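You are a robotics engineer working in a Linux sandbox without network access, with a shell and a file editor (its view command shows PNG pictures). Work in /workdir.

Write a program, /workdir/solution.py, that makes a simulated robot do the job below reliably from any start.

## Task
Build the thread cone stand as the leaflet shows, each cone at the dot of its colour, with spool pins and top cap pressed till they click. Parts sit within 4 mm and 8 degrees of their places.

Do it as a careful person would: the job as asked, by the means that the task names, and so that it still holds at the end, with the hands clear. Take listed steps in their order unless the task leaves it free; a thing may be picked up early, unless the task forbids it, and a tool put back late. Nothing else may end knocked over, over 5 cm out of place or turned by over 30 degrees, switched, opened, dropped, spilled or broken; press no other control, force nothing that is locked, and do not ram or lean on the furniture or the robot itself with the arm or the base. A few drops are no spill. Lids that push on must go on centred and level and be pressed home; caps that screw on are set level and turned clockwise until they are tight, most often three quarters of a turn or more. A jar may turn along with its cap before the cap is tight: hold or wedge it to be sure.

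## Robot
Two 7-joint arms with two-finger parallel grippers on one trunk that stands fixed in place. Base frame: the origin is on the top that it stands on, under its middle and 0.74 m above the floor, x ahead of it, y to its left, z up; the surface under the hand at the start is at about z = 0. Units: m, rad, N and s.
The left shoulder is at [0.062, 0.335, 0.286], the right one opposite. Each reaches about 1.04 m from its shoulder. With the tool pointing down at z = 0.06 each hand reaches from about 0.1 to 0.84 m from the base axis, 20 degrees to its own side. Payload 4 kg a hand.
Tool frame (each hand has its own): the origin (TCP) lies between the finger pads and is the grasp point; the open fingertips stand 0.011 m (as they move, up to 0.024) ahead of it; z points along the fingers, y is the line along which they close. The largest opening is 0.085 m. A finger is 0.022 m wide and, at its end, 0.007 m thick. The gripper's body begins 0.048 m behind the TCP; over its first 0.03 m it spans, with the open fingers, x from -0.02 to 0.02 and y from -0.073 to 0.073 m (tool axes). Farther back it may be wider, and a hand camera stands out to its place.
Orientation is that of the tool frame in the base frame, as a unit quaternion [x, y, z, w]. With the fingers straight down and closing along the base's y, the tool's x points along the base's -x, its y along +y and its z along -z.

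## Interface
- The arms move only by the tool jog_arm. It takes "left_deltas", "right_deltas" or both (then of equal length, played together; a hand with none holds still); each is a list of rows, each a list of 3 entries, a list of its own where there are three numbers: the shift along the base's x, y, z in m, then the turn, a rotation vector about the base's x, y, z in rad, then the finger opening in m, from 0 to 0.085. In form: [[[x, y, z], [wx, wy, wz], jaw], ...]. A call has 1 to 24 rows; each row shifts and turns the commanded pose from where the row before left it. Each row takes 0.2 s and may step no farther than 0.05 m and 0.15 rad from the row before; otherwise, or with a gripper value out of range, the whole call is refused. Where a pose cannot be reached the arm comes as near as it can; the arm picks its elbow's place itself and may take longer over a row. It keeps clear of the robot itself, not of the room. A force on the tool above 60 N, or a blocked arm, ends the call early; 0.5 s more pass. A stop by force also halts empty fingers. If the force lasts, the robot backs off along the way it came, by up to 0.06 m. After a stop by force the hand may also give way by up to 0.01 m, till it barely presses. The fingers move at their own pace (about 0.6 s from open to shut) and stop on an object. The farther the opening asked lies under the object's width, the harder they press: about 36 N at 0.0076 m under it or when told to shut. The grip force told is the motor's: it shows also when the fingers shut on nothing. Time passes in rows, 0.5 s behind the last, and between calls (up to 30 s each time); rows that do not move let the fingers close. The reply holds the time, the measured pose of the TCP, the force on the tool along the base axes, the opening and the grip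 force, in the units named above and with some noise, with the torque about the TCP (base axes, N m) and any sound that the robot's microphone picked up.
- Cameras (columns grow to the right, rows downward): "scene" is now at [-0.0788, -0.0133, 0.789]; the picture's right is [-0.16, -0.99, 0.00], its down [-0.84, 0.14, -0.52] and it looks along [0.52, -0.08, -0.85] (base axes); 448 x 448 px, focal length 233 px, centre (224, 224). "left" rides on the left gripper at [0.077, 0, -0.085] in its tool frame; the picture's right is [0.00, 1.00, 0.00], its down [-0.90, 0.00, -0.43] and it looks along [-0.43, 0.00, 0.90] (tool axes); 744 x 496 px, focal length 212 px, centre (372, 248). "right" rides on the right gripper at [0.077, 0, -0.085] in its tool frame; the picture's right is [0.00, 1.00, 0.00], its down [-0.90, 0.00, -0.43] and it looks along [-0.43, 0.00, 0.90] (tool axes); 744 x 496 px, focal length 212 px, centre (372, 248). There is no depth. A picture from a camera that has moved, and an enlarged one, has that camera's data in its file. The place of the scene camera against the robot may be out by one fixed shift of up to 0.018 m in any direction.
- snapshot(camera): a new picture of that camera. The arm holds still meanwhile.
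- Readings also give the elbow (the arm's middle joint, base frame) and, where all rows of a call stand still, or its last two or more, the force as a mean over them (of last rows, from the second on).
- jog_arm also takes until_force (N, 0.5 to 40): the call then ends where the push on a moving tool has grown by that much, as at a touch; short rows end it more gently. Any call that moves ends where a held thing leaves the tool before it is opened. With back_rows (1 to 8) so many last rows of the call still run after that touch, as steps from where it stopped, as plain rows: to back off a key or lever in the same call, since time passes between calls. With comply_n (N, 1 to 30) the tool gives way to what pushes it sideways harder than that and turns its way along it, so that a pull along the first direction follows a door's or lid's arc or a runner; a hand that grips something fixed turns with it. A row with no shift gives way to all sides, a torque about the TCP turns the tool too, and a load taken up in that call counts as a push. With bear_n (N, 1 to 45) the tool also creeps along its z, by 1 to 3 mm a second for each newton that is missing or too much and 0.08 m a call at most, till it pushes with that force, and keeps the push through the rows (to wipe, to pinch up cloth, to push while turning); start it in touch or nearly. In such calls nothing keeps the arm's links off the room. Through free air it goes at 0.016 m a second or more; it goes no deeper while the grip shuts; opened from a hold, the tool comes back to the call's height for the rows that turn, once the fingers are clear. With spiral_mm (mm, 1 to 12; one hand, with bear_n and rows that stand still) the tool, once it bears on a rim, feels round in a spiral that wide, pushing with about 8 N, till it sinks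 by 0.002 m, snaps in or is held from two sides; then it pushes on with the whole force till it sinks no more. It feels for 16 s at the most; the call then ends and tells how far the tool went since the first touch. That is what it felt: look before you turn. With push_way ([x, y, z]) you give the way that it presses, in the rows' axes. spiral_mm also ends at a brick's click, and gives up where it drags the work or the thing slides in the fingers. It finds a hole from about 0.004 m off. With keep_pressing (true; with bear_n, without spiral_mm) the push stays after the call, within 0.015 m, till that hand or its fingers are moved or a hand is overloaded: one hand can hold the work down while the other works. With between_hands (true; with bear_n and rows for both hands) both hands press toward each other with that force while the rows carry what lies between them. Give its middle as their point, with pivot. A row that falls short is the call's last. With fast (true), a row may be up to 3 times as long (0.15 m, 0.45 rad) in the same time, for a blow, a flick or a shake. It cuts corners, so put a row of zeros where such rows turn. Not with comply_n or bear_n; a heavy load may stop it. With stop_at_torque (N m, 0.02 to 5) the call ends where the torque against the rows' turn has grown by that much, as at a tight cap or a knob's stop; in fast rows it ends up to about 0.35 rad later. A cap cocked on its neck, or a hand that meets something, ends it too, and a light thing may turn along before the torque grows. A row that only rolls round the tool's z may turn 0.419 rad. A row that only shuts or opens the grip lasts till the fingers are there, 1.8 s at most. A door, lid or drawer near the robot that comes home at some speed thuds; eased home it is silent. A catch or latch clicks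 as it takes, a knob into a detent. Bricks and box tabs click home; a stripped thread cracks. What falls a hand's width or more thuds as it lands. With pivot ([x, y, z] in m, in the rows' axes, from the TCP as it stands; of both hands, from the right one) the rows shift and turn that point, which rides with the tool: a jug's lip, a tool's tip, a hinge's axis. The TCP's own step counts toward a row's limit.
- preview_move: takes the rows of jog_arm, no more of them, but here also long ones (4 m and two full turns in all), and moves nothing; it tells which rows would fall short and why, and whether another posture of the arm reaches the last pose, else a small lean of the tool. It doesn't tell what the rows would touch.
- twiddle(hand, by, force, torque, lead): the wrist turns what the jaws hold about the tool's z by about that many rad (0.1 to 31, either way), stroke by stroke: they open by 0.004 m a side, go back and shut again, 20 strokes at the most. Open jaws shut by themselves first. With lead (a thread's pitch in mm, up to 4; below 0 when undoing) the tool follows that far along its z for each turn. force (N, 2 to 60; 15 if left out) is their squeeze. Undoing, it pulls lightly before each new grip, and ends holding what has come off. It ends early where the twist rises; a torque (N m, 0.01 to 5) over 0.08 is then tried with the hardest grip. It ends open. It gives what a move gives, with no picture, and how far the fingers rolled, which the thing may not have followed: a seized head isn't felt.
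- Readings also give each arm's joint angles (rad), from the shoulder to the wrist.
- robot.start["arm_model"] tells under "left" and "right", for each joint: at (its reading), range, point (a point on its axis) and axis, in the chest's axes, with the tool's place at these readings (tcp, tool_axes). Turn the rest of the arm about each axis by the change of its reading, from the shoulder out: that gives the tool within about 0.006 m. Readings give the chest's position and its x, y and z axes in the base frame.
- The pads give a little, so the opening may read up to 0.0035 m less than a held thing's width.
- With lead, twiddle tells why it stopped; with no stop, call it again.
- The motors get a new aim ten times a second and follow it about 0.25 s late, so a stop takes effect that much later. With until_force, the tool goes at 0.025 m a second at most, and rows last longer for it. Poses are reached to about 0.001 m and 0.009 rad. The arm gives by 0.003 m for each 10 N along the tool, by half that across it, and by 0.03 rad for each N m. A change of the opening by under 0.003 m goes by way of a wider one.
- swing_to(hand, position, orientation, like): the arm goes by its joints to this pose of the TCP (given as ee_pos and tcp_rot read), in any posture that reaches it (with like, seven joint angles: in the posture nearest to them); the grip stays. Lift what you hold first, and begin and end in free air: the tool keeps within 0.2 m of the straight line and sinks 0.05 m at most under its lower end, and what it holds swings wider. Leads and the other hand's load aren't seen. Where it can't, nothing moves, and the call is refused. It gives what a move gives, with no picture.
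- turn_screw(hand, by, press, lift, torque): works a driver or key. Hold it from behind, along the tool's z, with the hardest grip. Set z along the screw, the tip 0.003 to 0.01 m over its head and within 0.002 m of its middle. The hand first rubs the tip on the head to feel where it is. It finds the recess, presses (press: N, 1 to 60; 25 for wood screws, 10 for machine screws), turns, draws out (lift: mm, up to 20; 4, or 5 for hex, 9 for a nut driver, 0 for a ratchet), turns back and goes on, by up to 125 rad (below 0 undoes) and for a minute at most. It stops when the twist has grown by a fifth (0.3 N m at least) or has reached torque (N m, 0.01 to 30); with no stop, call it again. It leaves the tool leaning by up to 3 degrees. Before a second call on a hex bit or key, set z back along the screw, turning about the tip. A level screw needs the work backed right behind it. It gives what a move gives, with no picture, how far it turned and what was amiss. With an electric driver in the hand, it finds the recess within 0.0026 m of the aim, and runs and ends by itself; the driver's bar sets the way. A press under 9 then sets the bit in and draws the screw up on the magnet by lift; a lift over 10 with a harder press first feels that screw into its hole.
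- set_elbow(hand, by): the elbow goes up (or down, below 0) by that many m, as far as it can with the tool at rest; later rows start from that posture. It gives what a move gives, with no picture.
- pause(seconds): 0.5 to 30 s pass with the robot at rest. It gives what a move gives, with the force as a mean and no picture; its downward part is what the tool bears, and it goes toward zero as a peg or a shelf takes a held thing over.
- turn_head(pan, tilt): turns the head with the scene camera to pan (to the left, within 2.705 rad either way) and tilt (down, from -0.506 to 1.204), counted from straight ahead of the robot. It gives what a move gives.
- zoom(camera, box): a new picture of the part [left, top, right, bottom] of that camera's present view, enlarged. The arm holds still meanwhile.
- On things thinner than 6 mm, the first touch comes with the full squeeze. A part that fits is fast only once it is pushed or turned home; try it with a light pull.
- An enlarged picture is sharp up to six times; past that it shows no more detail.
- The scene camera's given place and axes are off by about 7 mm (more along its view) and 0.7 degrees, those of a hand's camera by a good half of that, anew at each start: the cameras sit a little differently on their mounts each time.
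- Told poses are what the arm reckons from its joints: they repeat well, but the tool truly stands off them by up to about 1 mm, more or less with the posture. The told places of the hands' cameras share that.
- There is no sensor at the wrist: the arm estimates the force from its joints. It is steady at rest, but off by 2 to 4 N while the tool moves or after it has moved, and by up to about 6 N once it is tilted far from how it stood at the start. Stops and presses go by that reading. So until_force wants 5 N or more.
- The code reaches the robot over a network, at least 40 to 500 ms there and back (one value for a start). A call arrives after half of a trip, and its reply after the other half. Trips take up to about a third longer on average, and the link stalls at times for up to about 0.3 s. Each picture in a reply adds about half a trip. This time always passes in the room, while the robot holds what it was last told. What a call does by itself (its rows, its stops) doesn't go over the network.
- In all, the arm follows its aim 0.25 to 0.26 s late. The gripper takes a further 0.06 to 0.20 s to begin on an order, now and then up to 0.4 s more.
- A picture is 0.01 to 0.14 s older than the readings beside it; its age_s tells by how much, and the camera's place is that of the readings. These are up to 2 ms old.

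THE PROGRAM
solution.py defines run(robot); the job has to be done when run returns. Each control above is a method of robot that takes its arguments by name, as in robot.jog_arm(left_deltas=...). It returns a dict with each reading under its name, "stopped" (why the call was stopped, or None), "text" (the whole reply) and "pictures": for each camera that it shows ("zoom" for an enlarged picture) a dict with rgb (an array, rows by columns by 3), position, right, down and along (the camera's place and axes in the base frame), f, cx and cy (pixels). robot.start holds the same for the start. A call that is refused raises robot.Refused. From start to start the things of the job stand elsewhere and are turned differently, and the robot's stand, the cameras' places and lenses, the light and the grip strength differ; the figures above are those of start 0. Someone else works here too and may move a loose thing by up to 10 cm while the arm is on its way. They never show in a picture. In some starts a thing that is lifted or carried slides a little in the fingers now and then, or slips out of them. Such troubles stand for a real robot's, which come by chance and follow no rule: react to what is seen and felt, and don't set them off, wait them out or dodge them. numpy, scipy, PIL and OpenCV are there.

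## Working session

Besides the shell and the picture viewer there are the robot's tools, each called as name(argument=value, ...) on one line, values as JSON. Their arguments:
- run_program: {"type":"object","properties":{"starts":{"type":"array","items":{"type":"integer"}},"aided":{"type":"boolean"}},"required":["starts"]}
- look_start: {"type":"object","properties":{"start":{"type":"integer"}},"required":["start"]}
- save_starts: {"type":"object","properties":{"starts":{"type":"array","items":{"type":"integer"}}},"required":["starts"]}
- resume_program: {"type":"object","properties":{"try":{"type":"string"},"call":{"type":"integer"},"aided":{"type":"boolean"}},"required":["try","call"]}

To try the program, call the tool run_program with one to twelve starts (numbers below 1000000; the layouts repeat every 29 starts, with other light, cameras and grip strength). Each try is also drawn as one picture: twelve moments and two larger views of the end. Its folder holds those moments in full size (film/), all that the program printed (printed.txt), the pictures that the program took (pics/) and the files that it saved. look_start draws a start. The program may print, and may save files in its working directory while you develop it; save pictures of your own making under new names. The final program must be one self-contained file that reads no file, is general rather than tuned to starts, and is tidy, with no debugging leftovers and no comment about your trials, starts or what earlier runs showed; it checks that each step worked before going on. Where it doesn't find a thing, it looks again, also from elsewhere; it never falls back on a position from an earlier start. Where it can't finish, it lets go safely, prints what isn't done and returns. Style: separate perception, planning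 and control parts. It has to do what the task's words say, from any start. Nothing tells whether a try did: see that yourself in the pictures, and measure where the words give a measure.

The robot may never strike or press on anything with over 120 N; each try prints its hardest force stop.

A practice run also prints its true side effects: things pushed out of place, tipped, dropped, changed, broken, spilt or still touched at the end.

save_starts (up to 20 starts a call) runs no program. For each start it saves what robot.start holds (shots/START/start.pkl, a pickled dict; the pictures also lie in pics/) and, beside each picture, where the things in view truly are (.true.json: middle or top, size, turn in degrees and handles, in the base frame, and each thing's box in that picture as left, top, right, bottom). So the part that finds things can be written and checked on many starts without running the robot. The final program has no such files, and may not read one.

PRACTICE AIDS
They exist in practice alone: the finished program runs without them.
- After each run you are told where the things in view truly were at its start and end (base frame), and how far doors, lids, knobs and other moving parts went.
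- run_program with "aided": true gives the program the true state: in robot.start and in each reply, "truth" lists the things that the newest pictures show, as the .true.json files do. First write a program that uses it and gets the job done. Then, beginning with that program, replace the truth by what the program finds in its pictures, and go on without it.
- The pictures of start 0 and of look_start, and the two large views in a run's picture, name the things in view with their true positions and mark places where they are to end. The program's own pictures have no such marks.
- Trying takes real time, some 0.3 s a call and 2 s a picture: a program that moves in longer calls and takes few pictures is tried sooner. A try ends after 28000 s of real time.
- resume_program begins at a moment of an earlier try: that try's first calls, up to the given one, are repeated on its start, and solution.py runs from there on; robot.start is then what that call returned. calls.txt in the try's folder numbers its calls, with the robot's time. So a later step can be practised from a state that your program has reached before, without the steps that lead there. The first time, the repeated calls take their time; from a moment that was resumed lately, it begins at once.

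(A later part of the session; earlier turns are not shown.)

```bash
cd /workdir && cat src/i_plan.py; cat dev/trace.py; cat dev/watchdog.py; cat dev/odd.py
```

```text
OPEN = 0.085
HOVER = 0.06
GRASP_PLAY, TIGHT_PLAY, RELEASE_PLAY = 0.02, 0.009, 0.012
ELBOW_ROOM = 0.085
STAND_ROOM = 0.15

# A way to hold a part: the tool's pose in the part's frame, the part's width there, and the
# opening with which the fingers come down.
Hold = namedtuple("Hold", "cost pitch pose width opening")

# A way to move a part: the arm takes it at the tool pose grasp.
Transfer = namedtuple("Transfer", "cost arm grasp hold")


@dataclass
class Load:
    """A part in the fingers: its pose in the tool's frame when they took it and now, and the width that they read."""
    kind: Kind
    taken: Pose
    held: Pose
    width: float
    setbacks: int = 0

    @property
    def points(self):
        return self.held.to_world(self.kind.shape.surface)


def millimetres(length):
    return round(min(length, OPEN) * 1000)


@functools.lru_cache(maxsize=None)
def holds(kind, anyhow):
    """The ways to hold a part, cheapest first; with anyhow also those that only do to put it aside."""
    tip = fingertip_reach(kind.width)
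    zone = np.outer(np.arange(*kind.zone, 0.0005), Z)
    enough = min(0.017, 0.8 * np.ptp(kind.zone))
    found = []
    for pitch in np.radians([0] + [side * a for a in (12, 24, 35, 45, 55, 70, 90, 115, 135) for side in (1, -1)]):
        turn = rot(-Y * pitch) @ DOWN
        for depth, aside in itertools.product((0.012, 0.007, 0.0033, 0.001, -0.002, -0.0045, -0.0065),
                                              (0, -0.006, 0.006) if abs(pitch) > 0.3 else (0,)):
            pose = Pose(kind.grip * Z + turn @ [aside, 0, depth - tip], turn)
            x, _, z = pose.to_local(zone).T
            covered = 0.0005 * ((np.abs(x) < 0.0105) & (z < tip - 0.0005) & (z > tip - 0.036)).sum()
            if covered >= 0.004:
                cost = 3 * min(pitch ** 2, 1.5 * abs(pitch)) + 3 * (1 - min(covered / enough, 1)) ** 2
                cost += 40 * abs(aside) + 10 * (0.012 - depth) + 0.1 * (pitch < 0)
                found.append(Hold(cost, pitch, pose, kind.width, kind.width + GRASP_PLAY))
    found += [Hold(hold.cost + 2 + 15 * abs(x), hold.pitch, hold.pose.shifted(x * X), width, width + GRASP_PLAY)
              for hold in found if abs(hold.pitch) < 0.5 for x, width in kind.spare_grips if anyhow]
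    found += [hold._replace(cost=hold.cost + 1.2, opening=hold.width + TIGHT_PLAY) for hold in found]
    return sorted(found, key=lambda hold: hold.cost)


def hovering(tools):
    """The poses from which the tool comes down: above it, in the plane between the fingers."""
    closing = tools.R[..., 1]
    return tools.shifted(HOVER * unit(Z - closing * closing[..., 2:]))


def parked(arm):
    """Tool poses high above the work and out of the other arm's way, the farthest aside first."""
    bearings = np.sign(arm.chain.shoulder[1] * arm.chain.axes[0, 2]) * np.array([0.6, 0.1, -0.2])
    return arm.chain.forward(np.array([[bearing, 0.3, 0, 0.75, 0, 0.85, 0] for bearing in bearings]))[0]


def raised(arm):
    """The tool's first pose, above all that may stand on the table and with the last joint well in range."""
    last_axis = arm.chain.forward(arm.joints[None])[2][0, 6]
    return Pose([min(arm.aim.p[0], 0.45), arm.aim.p[1], 0.43], rot(-last_axis * np.sign(arm.joints[6])) @ arm.aim.R)


class Planner:
    """Chooses poses and paths in the room as the bench has it, leaving out the thing to be taken."""

    def __init__(self, bench, without=None):
        self.bench = bench
        self.bodies = bench.bodies(without)
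        self.trunk = [(POST, Pose()), (COLUMNS, Pose())]
        self.wall = [(WALL, bench.board)]

    def near(self):
        return [(Relief(self.bodies + self.trunk + self.wall, margin), margin, price)
                for margin, price in ((0.0025, np.inf), (0.007, 2.0), (0.016, 0.7))]

    def sky(self):
        return Relief(self.bodies, 0.022, TALLEST)

    def wide(self):
        return Relief(self.bodies + self.trunk[:1], 0.065)

    def own(self):
        return Relief(self.trunk, 0.004)

    def crowding(self, tools, points):
        """What tool poses cost for bringing the points (tool frame) near other things."""
        world = tools.to_world(points)
        world[..., 2] -= 0.004 * (points[:, 2] < -0.025)
        return sum(np.where(relief.lack(world) > margin - 0.0012, price, 0) for relief, margin, price in self.near)

    def reached(self, arm, tools):
        """The arm's postures at the tool poses, and which of them it can take with its links clear."""
        q, reached, joints = arm.chain.solve(tools)
        shares = np.linspace(0, 1, 6)[:, None]
        links = [joints[:, None, a] + shares * (joints[:, None, b] - joints[:, None, a]) for a, b in ((1, 3), (3, 5))]
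        reached &= self.bench.wall_gap(joints[:, 3:]).min(axis=1) > ELBOW_ROOM
        reached &= (np.abs(q[:, 6]) < 2.2) | (not arm.hemmed_in)
        return q, reached & (self.wide.lack(np.concatenate(links, axis=1)) < 0)

    def effort(self, arm, tools, points=None):
        """What tool poses cost the arm; with points (tool frame) it must also be able to lift these clear."""
        lifted = tools if points is None else tools.shifted(np.outer(self.sky.lack(tools.to_world(points)) + 0.01, Z))
        q, reached = self.reached(arm, stack([tools, lifted]))
        cost = np.where(reached, strain(q), np.inf).reshape(2, -1).max(axis=0)
        to_other_arm = np.linalg.norm((tools.p - arm.chain.shoulder * [1, -1, 1])[:, :2], axis=1)
        return cost + 0.06 * np.abs(q[:len(cost), 6] - arm.joints[6]) + 30 * (0.2 - to_other_arm).clip(0)

    def transfers(self, thing, goals, arms, limit, anyhow=False):
        """The ways to take the thing to one of the goal poses that cost less than limit, cheapest first."""
        sources = thing.pose @ thing.kind.symmetries
        found, efforts = [], {}
        for hold in holds(thing.kind, anyhow):
            if hold.cost > limit:
                break
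            grasps, places = sources @ hold.pose, goals @ hold.pose
            alike = hold.pitch, hold.pose.p[0].round(1)
            if alike not in efforts:
                bulk = np.r_[hand_points(millimetres(hold.opening)), hold.pose.to_local(thing.kind.shape.corners)]
                efforts[alike] = [(arm, self.effort(arm, grasps, bulk) + arm.reluctance + thing.setbacks[arm, hold.pitch],
                                   self.effort(arm, places, bulk)) for arm in arms]
            able = [entry for entry in efforts[alike] if hold.cost + entry[1].min() + entry[2].min() < limit]
            if not able:
                continue
            taking, leaving = (hand_points(millimetres(hold.width), millimetres(opening))
                               for opening in (hold.opening, hold.width + RELEASE_PLAY))
            take = hold.cost + self.crowding(grasps, taking) + 0.5 * (np.pi - grasps.tilt) + 6 * grasps.R[:, 2, 1] ** 2
            leave = self.crowding(places, leaving) if take.min() < limit else np.inf
            for arm, there, back in able:
                cost = take + there + (leave + back).min()
                found += [Transfer(cost[i], arm, grasps[i], hold) for i in np.flatnonzero(cost < limit)]
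            if found:
                limit = min(limit, min(way.cost for way in found) + 2.5)
        return varied(sorted(found, key=lambda way: way.cost))

    def placings(self, arm, load, goals):
        """Those of the goal poses at which the arm can leave its load, best first."""
        tools = goals @ load.held.inverse()
        hand = hand_points(millimetres(load.width), millimetres(load.width + RELEASE_PLAY))
        cost = self.effort(arm, tools, np.r_[hand, load.points]) + self.crowding(tools, hand)
        return [goals[i] for i in cheapest(cost, 4)]

    def peeks(self, arm, load, goal, step):
        """Tool poses near the goal from which the camera sees both the load and where it goes in."""
        offsets = np.concatenate([circle(r, step.entry + up, 8) for r, up in ((0.016, 0.022), (0.034, 0.026))])
        parts = goal.shifted(offsets)
        tools = parts @ load.held.inverse()
        target = self.bench.target(step)
        mouth = np.concatenate([circle(r, step.entry + 0.001, 8) + goal.p for r in (0.005, 0.012)])
        others = [t.body for t in self.bench.seated.values() if t.pose is not target[1]]
        cost = self.effort(arm, tools) + 25 * np.linalg.norm(offsets[:, :2], axis=1)
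        cost += self.crowding(tools, np.r_[hand_points(millimetres(load.width)), load.points])
        for i in np.flatnonzero(np.isfinite(cost)):
            screens = others + [(load.kind.shape, parts[i]), (finger_shape(millimetres(load.width)), tools[i])]
            cost[i] += 5 * (1 - in_sight(mouth, (tools[i] @ CAMERA).p, screens).mean())
        return [tools[i] for i in cheapest(cost, 4)]

    def viewpoints(self, arm, points, distance, near, unlike=()):
        """Tool poses from which the camera sees the points, best first: close to the pose near, and
        turned and moved away from those in unlike."""
        middle = points.mean(axis=0)
        outward = unit(np.cross(middle - arm.chain.shoulder, Z))
        turns = (rot(np.outer((0, 0.4, 0.8, -0.4), outward))[:, None] @ rot(np.outer(compass(12), Z)) @ DOWN).reshape(-1, 3, 3)
        ways = unit(np.concatenate([[Z], circle(0.35, 1, 6), circle(0.8, 1, 8)]))
        eyes = middle + np.concatenate([ways * distance * more for more in (1, 1.25)])
        hidden = np.array([1 - in_sight(points, eye, self.bodies + self.trunk).mean() for eye in eyes])
        cost = 6 * hidden + 2 * (1 - unit(eyes - middle)[:, 2]) + 6 * np.linalg.norm(eyes - middle, axis=1)
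        tools = Pose(eyes[:, None] - turns @ CAMERA.p, turns).flat()
        local = (tools @ CAMERA).inverse().to_world(points)
        across, down = (local[..., :2] / np.maximum(local[..., 2:], 1e-3)).transpose(2, 0, 1)
        cost = np.repeat(cost, len(turns)) + 6 * ((np.abs(across) > 1.2) | (down < -0.95) | (down > 0.08)).mean(axis=1)
        cost += 0.3 * angle_of(tools.R @ near.R.T) + np.linalg.norm(tools.p - near.p, axis=1)
        for other in unlike:
            cost += 2 * (1.7 - angle_of(tools.R @ other.R.T)).clip(0)
            cost += 12 * (0.14 - np.linalg.norm(tools.p - other.p, axis=1)).clip(0)
        best = cheapest(cost, 500)
        tools, hand = tools[best], hand_points(millimetres(arm.width))
        cost = cost[best] + self.effort(arm, tools) + 2 * self.crowding(tools, hand)
        cost[self.sky.lack(tools.to_world(hand)) > 0] = np.inf
        return [tools[i] for i in cheapest(cost, 6)]

    def free_spots(self, kind, arms):
        """A few level, free places for a part that the arms reach with ease, as its standing poses."""
        bench, ground = self.bench, self.bench.ground
        grid = np.stack(np.meshgrid(np.arange(0.15, 0.7, 0.02), np.arange(-0.45, 0.45, 0.02), 0), -1).reshape(-1, 3)
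        grid[:, 2] = ground.under(grid)
        spots = upright(grid[:, None], bench.plate.yaw + np.array([0, np.pi / 2])).flat()
        outline_points = kind.shape.surface[::3, None] * [1, 1, 0] + circle(0.012, 0, 4)
        pads = spots.to_world(np.r_[outline_points.reshape(-1, 3), circle(0.03, 0, 24)])
        spans = np.array([np.linalg.norm((spots.p - arm.chain.shoulder)[:, :2], axis=1) for arm in arms])
        aside = bench.stand_gap(spots.p)
        cost = 20 * (np.abs(spans - 0.47) - 0.1).clip(0).sum(axis=0) + aside + 60 * (STAND_ROOM - aside).clip(0)
        relief, margin, _ = self.near[-1]
        for points, price in ((pads, np.inf), (spots.to_world(circle(0.055, 0)), 2.0), (spots.to_world(circle(0.08, 0)), 0.7)):
            cost += np.where(relief.lack(points + 0.008 * Z) > margin, price, 0)
        cost[(np.ptp(ground.under(pads), axis=1) > 0.001) | (spots.p[:, 2] > MAT_TOP + 0.001)] = np.inf
        chosen = []
        for i in cheapest(cost, 400):
            if len(chosen) < 3 and all(np.linalg.norm(spots.p[i] - other.p) > 0.12 for other in chosen):
                chosen.append(spots[i])
        return chosen

    def routes(self, arm, goal, load=None):
        """Paths from the arm's pose to the goal that are in reach and clear, the simplest first."""
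        start = arm.aim
        points = hand_points(millimetres(arm.width), millimetres(arm.opening if load is None else load.width))
        points = points if load is None else np.r_[points, load.points]
        short = straight(start, goal, 0.005)
        if len(short.p) < 13 and (self.crowding(short, points) < 2).all() and self._feasible(arm, short):
            yield straight(start, goal)
        inner = [self._drawn_in(arm, pose) for pose in (start, goal)]
        for a, b in ((start, goal), inner, (inner[0], Pose(inner[0].p, goal.R)), (Pose(inner[1].p, start.R), inner[1])):
            for windings in (0, 1, -1):
                path = stack([start, straight(start, a, 0.03), straight(a, b, 0.03, windings), straight(b, goal, 0.03)])
                heights = path.p[:, 2] + maximum_filter1d(self.sky.lack(path.to_world(points)).clip(0), 3)
                heights = np.minimum(np.maximum.accumulate(heights), np.maximum.accumulate(heights[::-1])[::-1])
                path = stack([path.at_height(heights), goal])
                world = path.to_world(points)
                clear = (self.own.lack(world) < 0.003).all() and self.bench.wall_gap(world).min() > 0.03
                if clear and self._feasible(arm, path):
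                    yield path

    def _feasible(self, arm, path):
        """Whether the arm can follow the path; it may begin at a pose that would not be chosen."""
        q, reached = self.reached(arm, path)
        roll = np.unwrap(np.r_[arm.joints[6], q[:, 6]])
        in_range = abs(roll[-1]) < np.pi and np.abs(roll).max() < max(3.0, abs(roll[1]) + 0.2)
        return in_range and reached[min(reached.argmax(), len(q) // 3):].all()

    @staticmethod
    def _drawn_in(arm, tool):
        """The pose shifted so that the wrist is at an easy distance, toward the arm's own side of the post."""
        wrist = arm.chain.wrist_offset(tool) * [1, 1, 0]
        side = np.sign(arm.chain.shoulder[1])
        bearing = side * np.clip(side * np.arctan2(wrist[1], wrist[0]), -0.8, -0.45 if arm.hemmed_in else np.pi)
        span = np.clip(np.linalg.norm(wrist), 0.38, 0.5)
        return tool.shifted(span * np.array([np.cos(bearing), np.sin(bearing), 0]) - wrist)


def cheapest(cost, count):
    order = np.argsort(cost)[:count]
    return order[np.isfinite(cost[order])]


def varied(transfers, count=10):
    """The first transfers that differ clearly from each other."""
    kept = []
    for way in transfers:
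        if len(kept) < count and all(way.arm is not old.arm or angle_of(way.grasp.R @ old.grasp.R.T) > 0.35 for old in kept):
            kept.append(way)
    return kept




# ---- development tracing (not part of the final program)
import pickle, time, traceback
np.set_printoptions(precision=4,suppress=True,linewidth=170)
_T={'t':0.0,'n':0,'pic':0,'views':[],'truth':{},'last':''}
_LOG=open('log.txt','w'); _print=print
def _log(*a): _print(f"[{_T['t']:.0f}s c{_T['n']}]",*a,file=_LOG,flush=True)
def print(*a): _log('PRINT',*a); _print(*a,flush=True)
def _mm(v): return (np.asarray(v)*1000).round(1)
class _Spy:
    def __init__(s,robot): s._r=robot; s.start=robot.start; s.Refused=robot.Refused
    def __getattr__(s,name):
        f=getattr(s._r,name)
        def call(**k):
            r=f(**k); _T['n']+=1; _T['t']=r.get('time_s',_T['t']); _T['pic']+=len(r.get('pictures') or {})
            keys=('time_s','left_','right_','chest','head ','left joints','right joints','Picture','picture')
            ex=[l for l in r['text'].split('\n') if l and not l.startswith(keys)]
            if name=='preview_move':
                if 'every row is in reach' not in r['text']: _log('   preview:',r['text'][:260].replace('\n',' | '))
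            elif name in('jog_arm','set_elbow','swing_to'):
                ex=[l[:150] for l in ex if not('until_force' in k and 'as much as was asked' in l) and not(name=='set_elbow' and 'out of reach' in l)]
                if name!='jog_arm': _log('   '+name,k['hand'],r[k['hand']+'_elbow'],np.round(r[k['hand']+'_joint angles'],1))
                if ex: _log('   ',name,{a:b for a,b in k.items() if 'deltas' not in a},ex)
                _T['reply']=r
            if r.get('truth'):
                now=[(t['name'],np.array(t['centre']),t['tilt'],t['yaw']) for t in r['truth']]
                _T['truth']=now
            return r
        return call
def _wrap(cls,name,before=None,after=None):
    f=getattr(cls,name) if isinstance(cls,type) else cls[name]
    def g(*a,**k):
        if before: before(*a,**k)
        t=time.process_time(); r=f(*a,**k)
        if after: after(r,time.process_time()-t,*a,**k)
        return r
    if isinstance(cls,type): setattr(cls,name,g)
    else: cls[name]=g
def _take(v,dt,self,cam,pts=None):
    _T['views'].append(dict(pic=_T['pic'],cam=cam,zoom=pts is not None,mount=self.mounts.get(cam) and (np.array(self.mounts[cam].p),np.array(self.mounts[cam].R)),mat=self.mat[cam],
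        arms={s:(np.array(a.pose.p),np.array(a.pose.R),a.width,a.joints) for s,a in self.arms.items()},truth=_T['truth']))
    v.number=len(_T['views'])-1
_wrap(Eyes,'take',after=_take)
_FITS=[]
def _fit(r,dt,shape,pose,views,spread,*a,**k):
    nm=next((n for n,s in [(x.name,x.shape) for x in [PIN,LOWER_MAST,UPPER_MAST]+LOOSE_PARTS]+[('plate',PLATE),('board',BOARD),('peg',BAR_WITH_PEG)] if s is shape),'?')
    caller=traceback.extract_stack(limit=3)[0].name
    if caller not in('fit_part','find_plate','calibrate','<genexpr>','<listcomp>','fit_held'):
        _FITS.append((getattr(views[0],'number',-1),caller,nm,np.array(pose.p),np.array(pose.R),np.array(r.pose.p),np.array(r.pose.R),r.support))
        _log(f'   fit {caller} {nm} v{getattr(views[0],"number",-1)} d',_mm(r.pose.p-pose.p),'rot',(rotvec_of(r.pose.R@pose.R.T)*57.3).round(1),f'sup {r.support:.2f} shown {r.shown:.2f}')
_wrap(globals(),'fit_shape',after=_fit)
def _th(t): return f'{t.kind.name}({t.middle[0]:.3f},{t.middle[1]:.3f},{t.middle[2]:.3f} T{np.degrees(t.pose.tilt):.0f} r{t.rating:.2f})'
def _things(b): _log('things:',*[_th(t) for t in b.things if t.state=='loose'])
_wrap(Builder,'survey',after=lambda r,dt,b:(_log('survey cpu',round(dt,1),'board',b.bench.board.p,b.bench.board.yaw.round(3),'scene',_mm(b.eyes.mounts['scene'].p),[s.kind.name for s in b.steps[8:12]]),_things(b.bench)))
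_wrap(Builder,'calibrate',after=lambda r,dt,b,a:_log('calibrated',a.side,len(r[1]),_mm(b.eyes.mounts[a.side].p),rotvec_of(b.eyes.mounts[a.side].R),'plate',r[0].p,r[0].yaw.round(4)))
_wrap(Builder,'install',before=lambda b,s:_log('== STEP',s.kind.name,s.x))
_wrap(Builder,'look_at',before=lambda b,a,pts,*r,**k:_log('  look',a.side,pts.mean(0).round(3)))
def _ch(r,dt,b,*s):
    t,ways,stage=r
    if not ways: return _log('  choose',_th(t),'NO WAYS')
    w=ways[0]
    _log('  choose',_th(t),'insp' if t.inspected else '',w.arm.side,f'cost {w.cost:.1f} pitch {np.degrees(w.hold.pitch):.0f} tooltilt {np.degrees(np.pi-w.grasp.tilt):.0f} open {w.hold.opening:.3f} hold',_mm(w.hold.pose.p),'STAGE' if stage else '',f'cpu {dt:.1f}')
_wrap(Builder,'choose',after=_ch)
def _insp(r,dt,b,v,t):
    _FITS.append((v.number,'inspect',t.kind.name,np.array(t.pose.p),np.array(t.pose.R),np.array(t.pose.p),np.array(t.pose.R),t.rating)); _log('  inspected',f'v{v.number}',_th(t),f'cpu {dt:.1f}')
_wrap(Bench,'inspect',after=_insp)
_wrap(Bench,'forget',before=lambda b,t,ghost=False:_log('  forget',_th(t),'ghost' if ghost else '') if not {f.name for f in traceback.extract_stack(limit=4)}&{'take','_prune','after'} else None)
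def _true(P,kind):
    c=P.to_world(kind.shape.middle)
    L=[t for t in _T['truth'] if kind.name.split()[-1] in t[0]]
    if not L: return None
    t=min(L,key=lambda t:np.linalg.norm(t[1]-c))
    return (t[1]-c,t[2]) if np.linalg.norm(t[1]-c)<0.03 else None
def _held(r,dt,view,kind,pose,tool):
    _FITS.append((view.number,'held',kind.name,np.array(pose.p),np.array(pose.R),np.array(r.pose.p),np.array(r.pose.R),r.support))
    t=_true(r.pose,kind)
    _log(f'   held v{view.number} d',_mm((r.pose.p-pose.p)@tool.R),'rot',(rotvec_of(r.pose.R@pose.R.T)@tool.R*57.3).round(1),f'sup {r.support:.2f}',*(('TRUE-est',_mm(t[0]@tool.R),'tilt',t[1],'vs',np.degrees(r.pose.tilt).round(1)) if t else ()))
_wrap(globals(),'fit_held',after=_held)
_wrap(Builder,'take',after=lambda r,dt,b,t,w:_log('  take',r,'width',w[0].arm.width,'q',w[0].arm.joints.round(1)))
_wrap(Builder,'slide_in',before=lambda b,a,s,g:_T.update(home=g@a.load.held.inverse()),after=lambda r,dt,b,a,s,g:(_log('  slide_in',r,'q',a.joints.round(1)),_T.pop('home')))
_wrap(Arm,'feel',after=lambda r,dt,a,p,f,*x:_log('   feel',f,r,_mm(a.pose.p-_T.get('home',p).p),'F',_T['reply'][a.side+'_ft_force']) if r or 'home' in _T else None)
_wrap(Builder,'set_down',before=lambda b,a,*r:_log('  set_down',a.side))
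_wrap(Builder,'park',before=lambda b,a:None if a.resting else _log('  park',a.side))
_wrap(Builder,'view_of',after=lambda r,dt,b,p,*a:_log('  view_of',p.mean(0).round(2),r and f'v{r.number}'))
_wrap(Builder,'review',before=lambda b:_log('== REVIEW'))
_run=run
def run(robot):
    pickle.dump({k:v for k,v in robot.start.items() if k!='pictures'},open('start.pkl','wb'))
    try: _run(_Spy(robot))
    finally:
        pickle.dump((_T['views'],_FITS),open('trace.pkl','wb')); _log('end, cpu',round(time.process_time()))

import threading as _threading, os as _os, time as _time
def _watch():
    t0=_time.time()
    while _time.time()-t0<WATCH and _time.process_time()<900: _time.sleep(2)
    print('WATCHDOG',flush=True); _os._exit(1)
_threading.Thread(target=_watch,daemon=True).start()
"""odd.py RUN : the unusual lines of a run's log"""
import sys,glob,re
import numpy as np
for f in sorted(glob.glob(f'/workdir/runs/{sys.argv[1]}*/log.txt')):
    print('#####',f.split('/')[3]); step=''; last=None; n=0
    for l in open(f):
        l=l.rstrip(); show=False
        nums=lambda key:np.array(re.search(key+r' ?\[([^\]]*)\]',l).group(1).split(),float)
        if '== ' in l: step=l; n=0; continue
        if re.search('PRINT|forget|set_down|preview|view_of|thud|stopped|short|take False|slide_in False|survey cpu|end, cpu',l): show=True
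        m=re.search(r'sup ([\d.]+)',l)
        if m and float(m.group(1))<0.36: show=True
        if ' held v' in l and (np.abs(nums(' d')).max()>2.5 or np.abs(nums('rot')).max()>1.5 or 'TRUE' in l and np.abs(nums('TRUE-est')).max()>2.6): show=True
        if re.search('fit (refit|sight_in|confirm)',l) and np.abs(nums(' d')).max()>3: show=True
        if 'feel' in l:
            n+=1
            if n>2 or 'feel 6 True' in l and nums('True')[2]>6 or 'feel 7' in l or 'feel 11' in l: show=True
        if 'forget' in l and last and 'forget' in last and l.split(']')[0]==last.split(']')[0] or 'shown 0.00' in l: show=False
        if show:
            if step: print(step); step=''
            l=re.sub(r'\s+',' ',l).replace('[ ','[')
            if 'view_of' in l and last and 'view_of' in last: print(' ',l.split('view_of')[1],end=''); continue
            print(' ',l[:170]); last=l
```

```bash
cd /workdir && cat dev/ed.py && cat dev/kall.sh kall.sh 2>/dev/null; wc -l dev/ksim.py; cat dev/slim.py; grep -h "feel" runs/018_start1/log.txt | head -40
```

```text
def sub(path,a,b,cnt=1):
    path='/workdir/'+path; s=open(path).read(); assert a in s,(path,a); open(path,'w').write(s.replace(a,b,cnt))
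def between(path,a,b,new):
    """replaces from the start of a up to the start of b"""
    path='/workdir/'+path; s=open(path).read(); i=s.index(a); j=s.index(b,i+1) if b else len(s); open(path,'w').write(s[:i]+new+s[j:])
#!/bin/bash
cd /workdir/dev; mkdir -p k; printf '%s\n' "$@" | OMP_NUM_THREADS=1 OPENBLAS_NUM_THREADS=1 xargs -P2 -I{} sh -c 'timeout 280 python3 ksim.py {} > k/{}.txt 2>&1'
for s in "$@"; do grep -v "is built" k/$s.txt | uniq | tail -6 | cut -c1-420; done
126 dev/ksim.py
"""slim-part detection on the drop runs"""
from lib import *
import re,time
K={x.name:x for x in LOOSE_PARTS+RACKED_PARTS}
def bench_of(run):
    L=pickle.load(open(f'/workdir/runs/{run}/bench.pkl','rb')); b=Bench(Pose(*L[-2][2:]),Pose(*L[-1][2:]))
    b.things=[Thing(K[n],Pose(p,R),st,inspected=True) for n,st,p,R in L[:-2]]; return b
if __name__=='__main__':
  for run in sys.argv[1:]:
    get,metas,fits=run_views(run); log=open(f'/workdir/runs/{run}/log.txt').read(); b=bench_of(run)
    T={(m[0],m[1]):(np.array(m[1].split(),float),float(m[2])) for m in re.findall(r'saw (.*?) \[(.*?)\] (\S+) (\S+) (\d+)',log)}
    first=int(re.search(r'sweep from (\d+)',log)[1]); R={k:[] for k in T}; F=[]; t0=time.time(); base=list(b.things)
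    for n in range(first,len(metas)):
        v=get(n); z='z' if v.meta['zoom'] else ''
        for kind in (PIN,LOWER_MAST,UPPER_MAST):
            b.things=list(base); S=[]
            while b._back_in_rack(v,kind): S.append(Sighting(b.things[-1].pose,9,0))
            wanted,others=b.open_to(v,kind); S+=sight_parts(v,kind,b.ground,others,wanted,6 if z else 3)
            for k,(c,tilt) in T.items():
                if k[0]==kind.name and v.shows(c[None],[],25)[0] and v.scale(c)*kind.width>6:
                    s=max([s for s in S if np.linalg.norm(s.pose.to_world(kind.shape.middle)-c)<0.02],key=lambda s:s.rating,default=None)
                    R[k].append(f'{n}{z}:'+('-' if s is None else 'R' if s.rating==9 else f'{s.rating:.2f}/{np.linalg.norm(s.pose.to_world(kind.shape.middle)-c)*1000:.0f}'+'T'*int(abs(np.degrees(s.pose.tilt)-tilt)>6)))
            for s in S:
                m=s.pose.to_world(kind.shape.middle); d=min(np.linalg.norm(m-c) for c,_ in T.values())
                if d>0.05: F.append((s.rating,f'{n}{z}',kind.name[:5],m.round(2).tolist(),round(np.degrees(s.pose.tilt))))
    print('##',run,f'cpu/view/kind {(time.time()-t0)/3/(len(metas)-first):.2f} false {len(F)}')
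    for k in T: print(' ',k[0],T[k][1],*R[k])
    for f in sorted(F,reverse=True)[:6]: print('    false',f'{f[0]:.2f}',*f[1:])
[111s c73]    feel 6 True [ 0.3  0.1 23. ] F [1.8, -0.8, 0.0]
[113s c74]    feel 10 True [-0.2 -0.1 14.1] F [2.0, -0.6, -2.0]
[117s c77]    feel 6 True [-1.8  7.4 24.3] F [0.8, -1.2, 1.0]
[119s c78]    feel 10 True [-1.6  7.3 24.3] F [0.6, -0.6, 1.1]
[123s c81]    feel 6 True [-0.8 -0.  16.6] F [0.9, -0.2, 1.0]
[125s c82]    feel 10 True [-0.4  0.1 14.8] F [0.6, -0.3, -0.3]
[152s c101]    feel 6 True [-0.2 -0.5 12.2] F [0.3, 1.2, 1.5]
[154s c102]    feel 10 True [ 0.  -0.5 12.2] F [0.1, 0.7, 1.4]
[159s c105]    feel 6 True [-3.6  6.4 12.1] F [0.0, -0.4, 1.9]
[160s c106]    feel 10 True [-3.5  6.3 12.1] F [-0.2, -0.7, 1.9]
[165s c109]    feel 6 True [ 0.1  0.4 12.2] F [0.6, 0.0, 1.9]
[167s c110]    feel 10 True [ 0.2  0.4 12.2] F [0.5, -0.2, 1.9]
[172s c113]    feel 6 True [ 2.4 -0.1 12.1] F [0.7, -0.5, 2.6]
[173s c114]    feel 10 True [ 2.6 -0.2 12.1] F [1.0, -0.7, 1.8]
[178s c117]    feel 6 True [ 0.7  1.7 12.1] F [0.4, -0.1, 0.5]
[180s c118]    feel 10 True [ 0.8  1.6 12.1] F [0.0, -0.2, 0.6]
[185s c121]    feel 6 True [-1.   1.6 12.1] F [0.8, -0.8, 1.9]
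[186s c122]    feel 10 True [-0.9  1.5 12. ] F [0.7, -0.9, 2.1]
[191s c125]    feel 6 True [-2.4  0.2 12. ] F [0.4, -1.0, 1.9]
[193s c126]    feel 10 True [-2.3  0.1 12. ] F [-0.2, -0.9, 2.0]
[198s c129]    feel 6 True [-1.2 -1.3 12.2] F [0.3, 0.7, 1.9]
[199s c130]    feel 10 True [-1.1 -1.3 12.2] F [0.6, 0.7, 1.9]
[204s c133]    feel 6 True [ 1.1 -1.9 12.2] F [0.6, 0.2, 1.9]
[206s c134]    feel 10 True [ 1.2 -1.9 12.2] F [0.7, 0.4, 2.1]
[214s c141]    feel 6 True [ 0.  -0.2 12.1] F [0.7, 0.3, 1.5]
[215s c142]    feel 10 True [ 0.1 -0.2 12.1] F [0.4, 0.3, 1.6]
[220s c145]    feel 6 True [-4.9  5.  12.2] F [1.0, 0.3, 2.8]
[222s c146]    feel 10 True [-4.7  4.9 12.2] F [1.1, 0.3, 2.5]
[227s c149]    feel 6 True [ 0.1  0.6 12. ] F [0.9, 0.4, 1.3]
[228s c150]    feel 10 True [ 0.2  0.  12.1] F [1.2, 0.6, 1.7]
[234s c153]    feel 6 True [ 1.9  0.3 11.8] F [-0.2, -0.4, 2.1]
[235s c154]    feel 10 True [ 2.   0.2 11.8] F [-0.2, -0.3, 1.7]
[240s c157]    feel 6 True [ 0.9  2.  12. ] F [0.8, 0.6, 2.2]
[242s c158]    feel 10 True [ 1.   1.9 12. ] F [0.4, 0.7, 1.9]
[247s c161]    feel 6 True [-1.9  1.6 11.4] F [1.3, -0.5, 1.3]
[248s c162]    feel 10 True [-1.7  1.5 11.3] F [0.6, -0.3, 1.8]
[253s c165]    feel 6 True [-2.6  0.4 10.9] F [0.7, -0.5, 1.9]
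[255s c166]    feel 10 True [-2.   0.7  3.1] F [0.4, -0.6, 1.9]
[264s c172]    feel 8 True [ 1.4 -0.1  5.7] F [1.7, -0.9, 0.7]
[299s c194]    feel 6 True [0.2 0.1 0.5] F [0.7, 0.4, 1.4]
```

```bash
cd /workdir && cat dev/ksim.py; cat dev/lib.py
```

```text
"""kinematic dry run with true poses: ksim.py START [-v]"""
exec(open('/workdir/dev/lib.py').read())
def truth(s):
    T={}
    for c in ('scene','left','right'):
        for t in json.load(open(f'/workdir/shots/{s}/pics/000_{c}.true.json'))['things']: T[(t['name'],tuple(t['centre']))]=t
    return list(T.values())
import time
s=int(sys.argv[1]); V='-v' in sys.argv
d=pickle.load(open(f'/workdir/shots/{s}/start.pkl','rb')); T=truth(s)
pins=np.array(sorted([t['centre'] for t in T if t['name']=='spool pin'])); masts={t['name']:np.array(t['centre']) for t in T if t['name'].endswith('r mast')}
ref=[t for t in T if t['name']=='lower mast'][0]; yaw=np.radians(ref['yaw'])
board=upright((masts['lower mast']+masts['upper mast'])/2*[1,1,0],yaw)@Pose([0,-RACK_Y,0])
plate=board@Pose([0,-0.025,MAT_TOP])
NAMES={'cone holder':HOLDER,'mast joiner':JOINER,'thread guide bar':BAR,'top cap':CAP,**{c+' thread cone':CONES[c] for c in COLOURS}}
bench=Bench(board,plate)
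for k,slot in zip((PIN,)*4+(LOWER_MAST,UPPER_MAST),bench.slots(PIN)+bench.slots(LOWER_MAST)): bench.things.append(Thing(k,slot,'racked',inspected=True))
for t in T:
    k=NAMES.get(t['name'])
    if k:
        R=rot(Z*np.radians(t['yaw']))@rot(Y*np.radians(t['tilt'] if t['tilt']>30 else 0))
        bench.things.append(Thing(k,resting(k.shape,R,np.array(t['centre']),bench.ground),scale=1000))
rng=np.random.default_rng(s+int(os.environ.get('SEED',0)))
if s==-1: bench.things.append(Thing(CAP,resting(CAP.shape,rot(Z*0.7)@rot(Y*np.pi/2),np.array([0.147,-0.37,0]),bench.ground),scale=1000))
for k in list(LOOSE_PARTS):
    while len(bench.free(k))<LOOSE_PARTS.count(k):
        p=board.to_world([rng.uniform(-.38,.38),rng.uniform(-.3,.15),0]); P=resting(k.shape,rot(Z*rng.uniform(0,6)),p,bench.ground)
        if P.p[2]<0.007 and p[0]>0.12 and COLUMNS.distance(p)>0.035 and min(t.kind.shape.distance(t.pose.to_local(P.p+0.005*Z)) for t in bench.things)>0.05 and PLATE.distance(plate.to_local(P.p))>0.05:
            bench.things.append(Thing(k,P,scale=1000)); V and print('made up',k.name,p)
S=dict(t=0,calls=0,wall=9,arms=9,hit=9,notes=[],elbow=0)
def note(*a):
    x=' '.join(map(str,a))
    if x not in S['notes']: S['notes'].append(x)
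    V and print('   !',x)
class Fake:
    class Refused(Exception): pass
    start=d
    def __init__(r):
        r.ch={a:Chain(d['arm_model'][a],Pose(d['chest position'],np.array(d['chest axes']).T)) for a in('left','right')}
        r.q={a:np.array(d[a+'_joint angles']) for a in r.ch}; r.w={a:0.085 for a in r.ch}; r.aim={a:r.tool(a) for a in r.ch}
    def tool(r,a): return r.ch[a].forward(r.q[a][None])[0][0]
    def reply(r,text='',stopped=None):
        o=dict(text=text,stopped=stopped); S['calls']+=1; S['t']+=0.8
        for a in r.ch:
            t=r.tool(a); o.update({a+'_ee_pos':t.p,a+'_tcp_rot':Rotation.from_matrix(t.R).as_quat(),a+'_gripper_width':r.w[a],a+'_joint angles':r.q[a]})
        return o
    def step(r,a,q,aim):
        ch=r.ch[a]; q=q[None].copy()
        for _ in range(8):
            e,g,_=ch._linearised(q,aim.flat()); J=g[0].T; dq=np.linalg.pinv(J,1e-3)@e[0]
            out=(q[0]+dq<ch.limits[:,0])|(q[0]+dq>ch.limits[:,1])
            if out.any(): dq=np.linalg.pinv(J*~out,1e-3)@e[0]
            q=(q+dq.clip(-.3,.3)).clip(*ch.limits.T)
            if np.abs(e).max()<1e-5: break
        return q[0],gap(ch.forward(q)[0][0],aim)
    def preview_move(r,**k):
        (key,rows),=k.items(); a=key.split('_')[0]; q,aim=r.q[a],r.aim[a]; S['calls']+=1; S['t']+=0.3
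        for sh,tu,w in rows:
            nxt=Pose(aim.p+sh,rot(tu)@aim.R)
            for P in straight(aim,nxt): q,e=r.step(a,q,P)
            aim=nxt
            if e>0.003: V and print('   preview fails',q.round(2)); return dict(text='short')
        return dict(text='every row is in reach')
    def check(r,a):
        arm=b.eyes.arms[a]; t=r.tool(a); J={x:r.ch[x].forward(r.q[x][None])[1][0] for x in r.ch}
        def line(x): 
            j=np.r_[J[x][[1,3,5]],[r.tool(x).p]]; return np.concatenate([np.linspace(j[i],j[i+1],8) for i in range(3)])
        g=bench.wall_gap(J[a][3:]).min(); S['wall']=min(S['wall'],g)
        S['arms']=min(S['arms'],np.linalg.norm(line('left')[:,None]-line('right'),axis=2).min())
        pts=t.to_world(hand_points(millimetres(r.w[a])))
        S['wall']=min(S['wall'],bench.wall_gap(pts).min()+0.05)
        for sh,P in bench.bodies()[1:]:
            if np.linalg.norm(P.to_world(sh.middle)-t.p)<sh.radius+0.5:
                h=min(sh.distance(P.to_local(pts)).min(),sh.distance(P.to_local(line(a)[:16])).min()-0.05)
                if h<-0.001: note('hit',a,P.p.round(2),S.get('step'))
    def jog_arm(r,until_force=None,**k):
        (key,rows),=k.items(); a=key.split('_')[0]; arm=b.eyes.arms[a]
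        assert 1<=len(rows)<=24
        for sh,tu,w in rows:
            assert np.linalg.norm(sh)<=0.05 and np.linalg.norm(tu)<=0.15 and 0<=w<=0.085,(sh,tu,w)
            r.aim[a]=Pose(r.aim[a].p+sh,rot(tu)@r.aim[a].R); r.q[a],e=r.step(a,r.q[a],r.aim[a]); S['t']+=max(0.2,np.linalg.norm(sh)/0.025*bool(until_force))
            r.w[a]=max(w,S['kind'].width) if w==0 else w
            if e>0.003: r.aim[a]=r.tool(a); note('short',a,r.q[a].round(1),S.get('step')); return r.reply(stopped='out of reach')
            r.check(a)
        return r.reply()
    def set_elbow(r,hand,by):
        q,ok,_=r.ch[hand].solve(r.tool(hand).flat()); S['elbow']+=1; S['t']+=2
        if gap(r.ch[hand].forward(q)[0][0],r.tool(hand))<0.002: r.q[hand]=q[0]
        return r.reply()
    def swing_to(r,hand,position,orientation,like):
        r.q[hand]=np.array(like); note('swing',hand); return r.reply()
    def turn_head(r,**k): return r.reply()
class DummyView:
    def shows(s,p,*a,**k): return np.ones(len(p),bool)
    def scale(s,p): return np.full(len(p),1000)
Eyes.take=lambda s,c,p=None:DummyView()
Bench.update=lambda *a:None
def _insp(b_,v,t): t.inspected=True; return True
Bench.inspect=_insp
fit_shape=lambda shape,pose,*a,**k:Fit(pose,0.8,0.8)
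fit_held=lambda v,k,p,t:Fit(p,0.8,0.8)
find_plate=lambda v:(plate,list(COLOURS)); calibrate=lambda z,p:(Pose(),plate)
DummyView.told=Pose()
Builder.press_home=lambda b_,a,f:setattr(a,'clicked',True)
_feel=Arm.feel; Arm.feel=lambda a,p,f,st=0.004:_feel(a,p.shifted(0.005*Z*bool(a.load)),f,st)
_take=Builder.take
def take(b_,t,ways):
    S['kind']=ways[0].hold; r=_take(b_,t,ways); w=ways[0]; a=w.arm
    S['log'].append(f'{t.kind.name.split()[-1][:3]}{a.side[0].upper()}{np.degrees(np.pi-a.load.held.tilt):.0f}'+'t'*(w.hold.opening-w.hold.width<0.015)+'x'*int(abs(w.hold.pose.p[0])>0.03) if r else 'FAIL'); V and print('take',th(t),a.side,round(w.cost,1),S['log'][-1]); return r
Builder.take=take; S['log']=[]
_sd=Builder.set_down; Builder.set_down=lambda *a:(S['log'].append('stage'),_sd(*a))
_in=Builder.install; Builder.install=lambda b_,st:(S.update(step=st.kind.name),V and print('==',st.kind.name,round(S['t'])),_in(b_,st))
def survey(b):
    for arm in b.arms: arm.raise_elbow(); arm.go(raised(arm),0.04)
    b.bench=bench; b.steps=leaflet_steps(list(rng.permutation(COLOURS)))
    for arm in b.arms: arm.wall_gap=bench.wall_gap
    for arm in b.by_nearness(plate.p,b.arms)[::-1]:
        try: b.calibrate(arm)
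        except Trouble as t: print('Trouble',t)
Builder.survey=survey
if __name__=='__main__':
    b=Builder(Fake())
    try: b.build()
    except Trouble as t: print('Stopped',t)
    b.finish()
    print(s,f"t {S['t']:.0f} calls {S['calls']} elb {S['elbow']} wall {S['wall']:.3f} arms {S['arms']:.3f} cpu {time.process_time():.0f}",*S['log'],S['notes'][:5])
import glob, json, pickle, sys, os
for _f in sorted(glob.glob('/workdir/src/[a-y]_*.py')):
    exec(compile(open(_f).read(), _f, 'exec'))
from PIL import Image
np.set_printoptions(precision=4,suppress=True,linewidth=170)
def load_pic(path):
    p=json.load(open(path.replace('.png','.json'))); p['rgb']=np.array(Image.open(path).convert('RGB')); return p
def draw(view,items,img=None,col=(0,255,0),up=1):
    img=cv2.resize(view.rgb,None,fx=up,fy=up,interpolation=cv2.INTER_CUBIC) if img is None else img
    for shape,pose in items:
        P,_=shape.edges(pose.to_local(view.pose.p),5/view.scale(pose.p)/up)
        for u in (view.project(pose.to_world(P))+.5)*up-.5:
            if np.abs(u).max()<5000: cv2.circle(img,(int(round(u[0]*16)),int(round(u[1]*16))),12,col,-1,cv2.LINE_AA,4)
    return img
def montage(ims,cols,path,scale=1.0):
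    h=max(i.shape[0] for i in ims); w=max(i.shape[1] for i in ims)
    W=np.zeros((h*((len(ims)+cols-1)//cols),w*cols,3),np.uint8)
    for k,i in enumerate(ims): W[k//cols*h:k//cols*h+i.shape[0],k%cols*w:k%cols*w+i.shape[1]]=i
    if scale!=1: W=cv2.resize(W,None,fx=scale,fy=scale,interpolation=cv2.INTER_AREA)
    Image.fromarray(W).save(path)

def run_views(run):
    """the views of a traced run, rebuilt"""
    run=glob.glob(f'/workdir/runs/{run}' if 'start' in run else f'/workdir/runs/{run}_*')[0]; s=int(run.split('start')[-1])
    metas,fits=pickle.load(open(run+'/trace.pkl','rb'))[:2]
    files=[f for f in sorted(glob.glob(run+'/pics/*.png'),key=lambda f:int(os.path.basename(f).split('_')[0])) if not os.path.basename(f).startswith('000')]
    d=pickle.load(open('/workdir/shots/0/start.pkl','rb'))
    if os.path.exists(run+'/start.pkl'): d=pickle.load(open(run+'/start.pkl','rb'))
    chains={a:Chain(d['arm_model'][a],Pose(d['chest position'],np.array(d['chest axes']).T)) for a in('left','right')}
    def get(i):
        m=metas[i]; v=View(load_pic(files[i]),Pose(*m['mount']) if m['mount'] else Pose(),[(POST,Pose())])
        for side,(p,R,w,q) in m['arms'].items():
            v.screens+=[(finger_shape(round(w*1000)),Pose(p,R))]
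            v.screens+=[] if side==m['cam'] else [(WRIST,Pose(p,R)),(chains[side].links(q),Pose())]
        v.masks=colour_masks(v,m['mat']); v.meta=m; v.file=files[i]
        return v
    return get,metas,fits
def th(t): return f'{t.kind.name}({t.middle[0]:.3f},{t.middle[1]:.3f},{t.middle[2]:.3f} T{np.degrees(t.pose.tilt):.0f} r{t.rating:.2f})'
```

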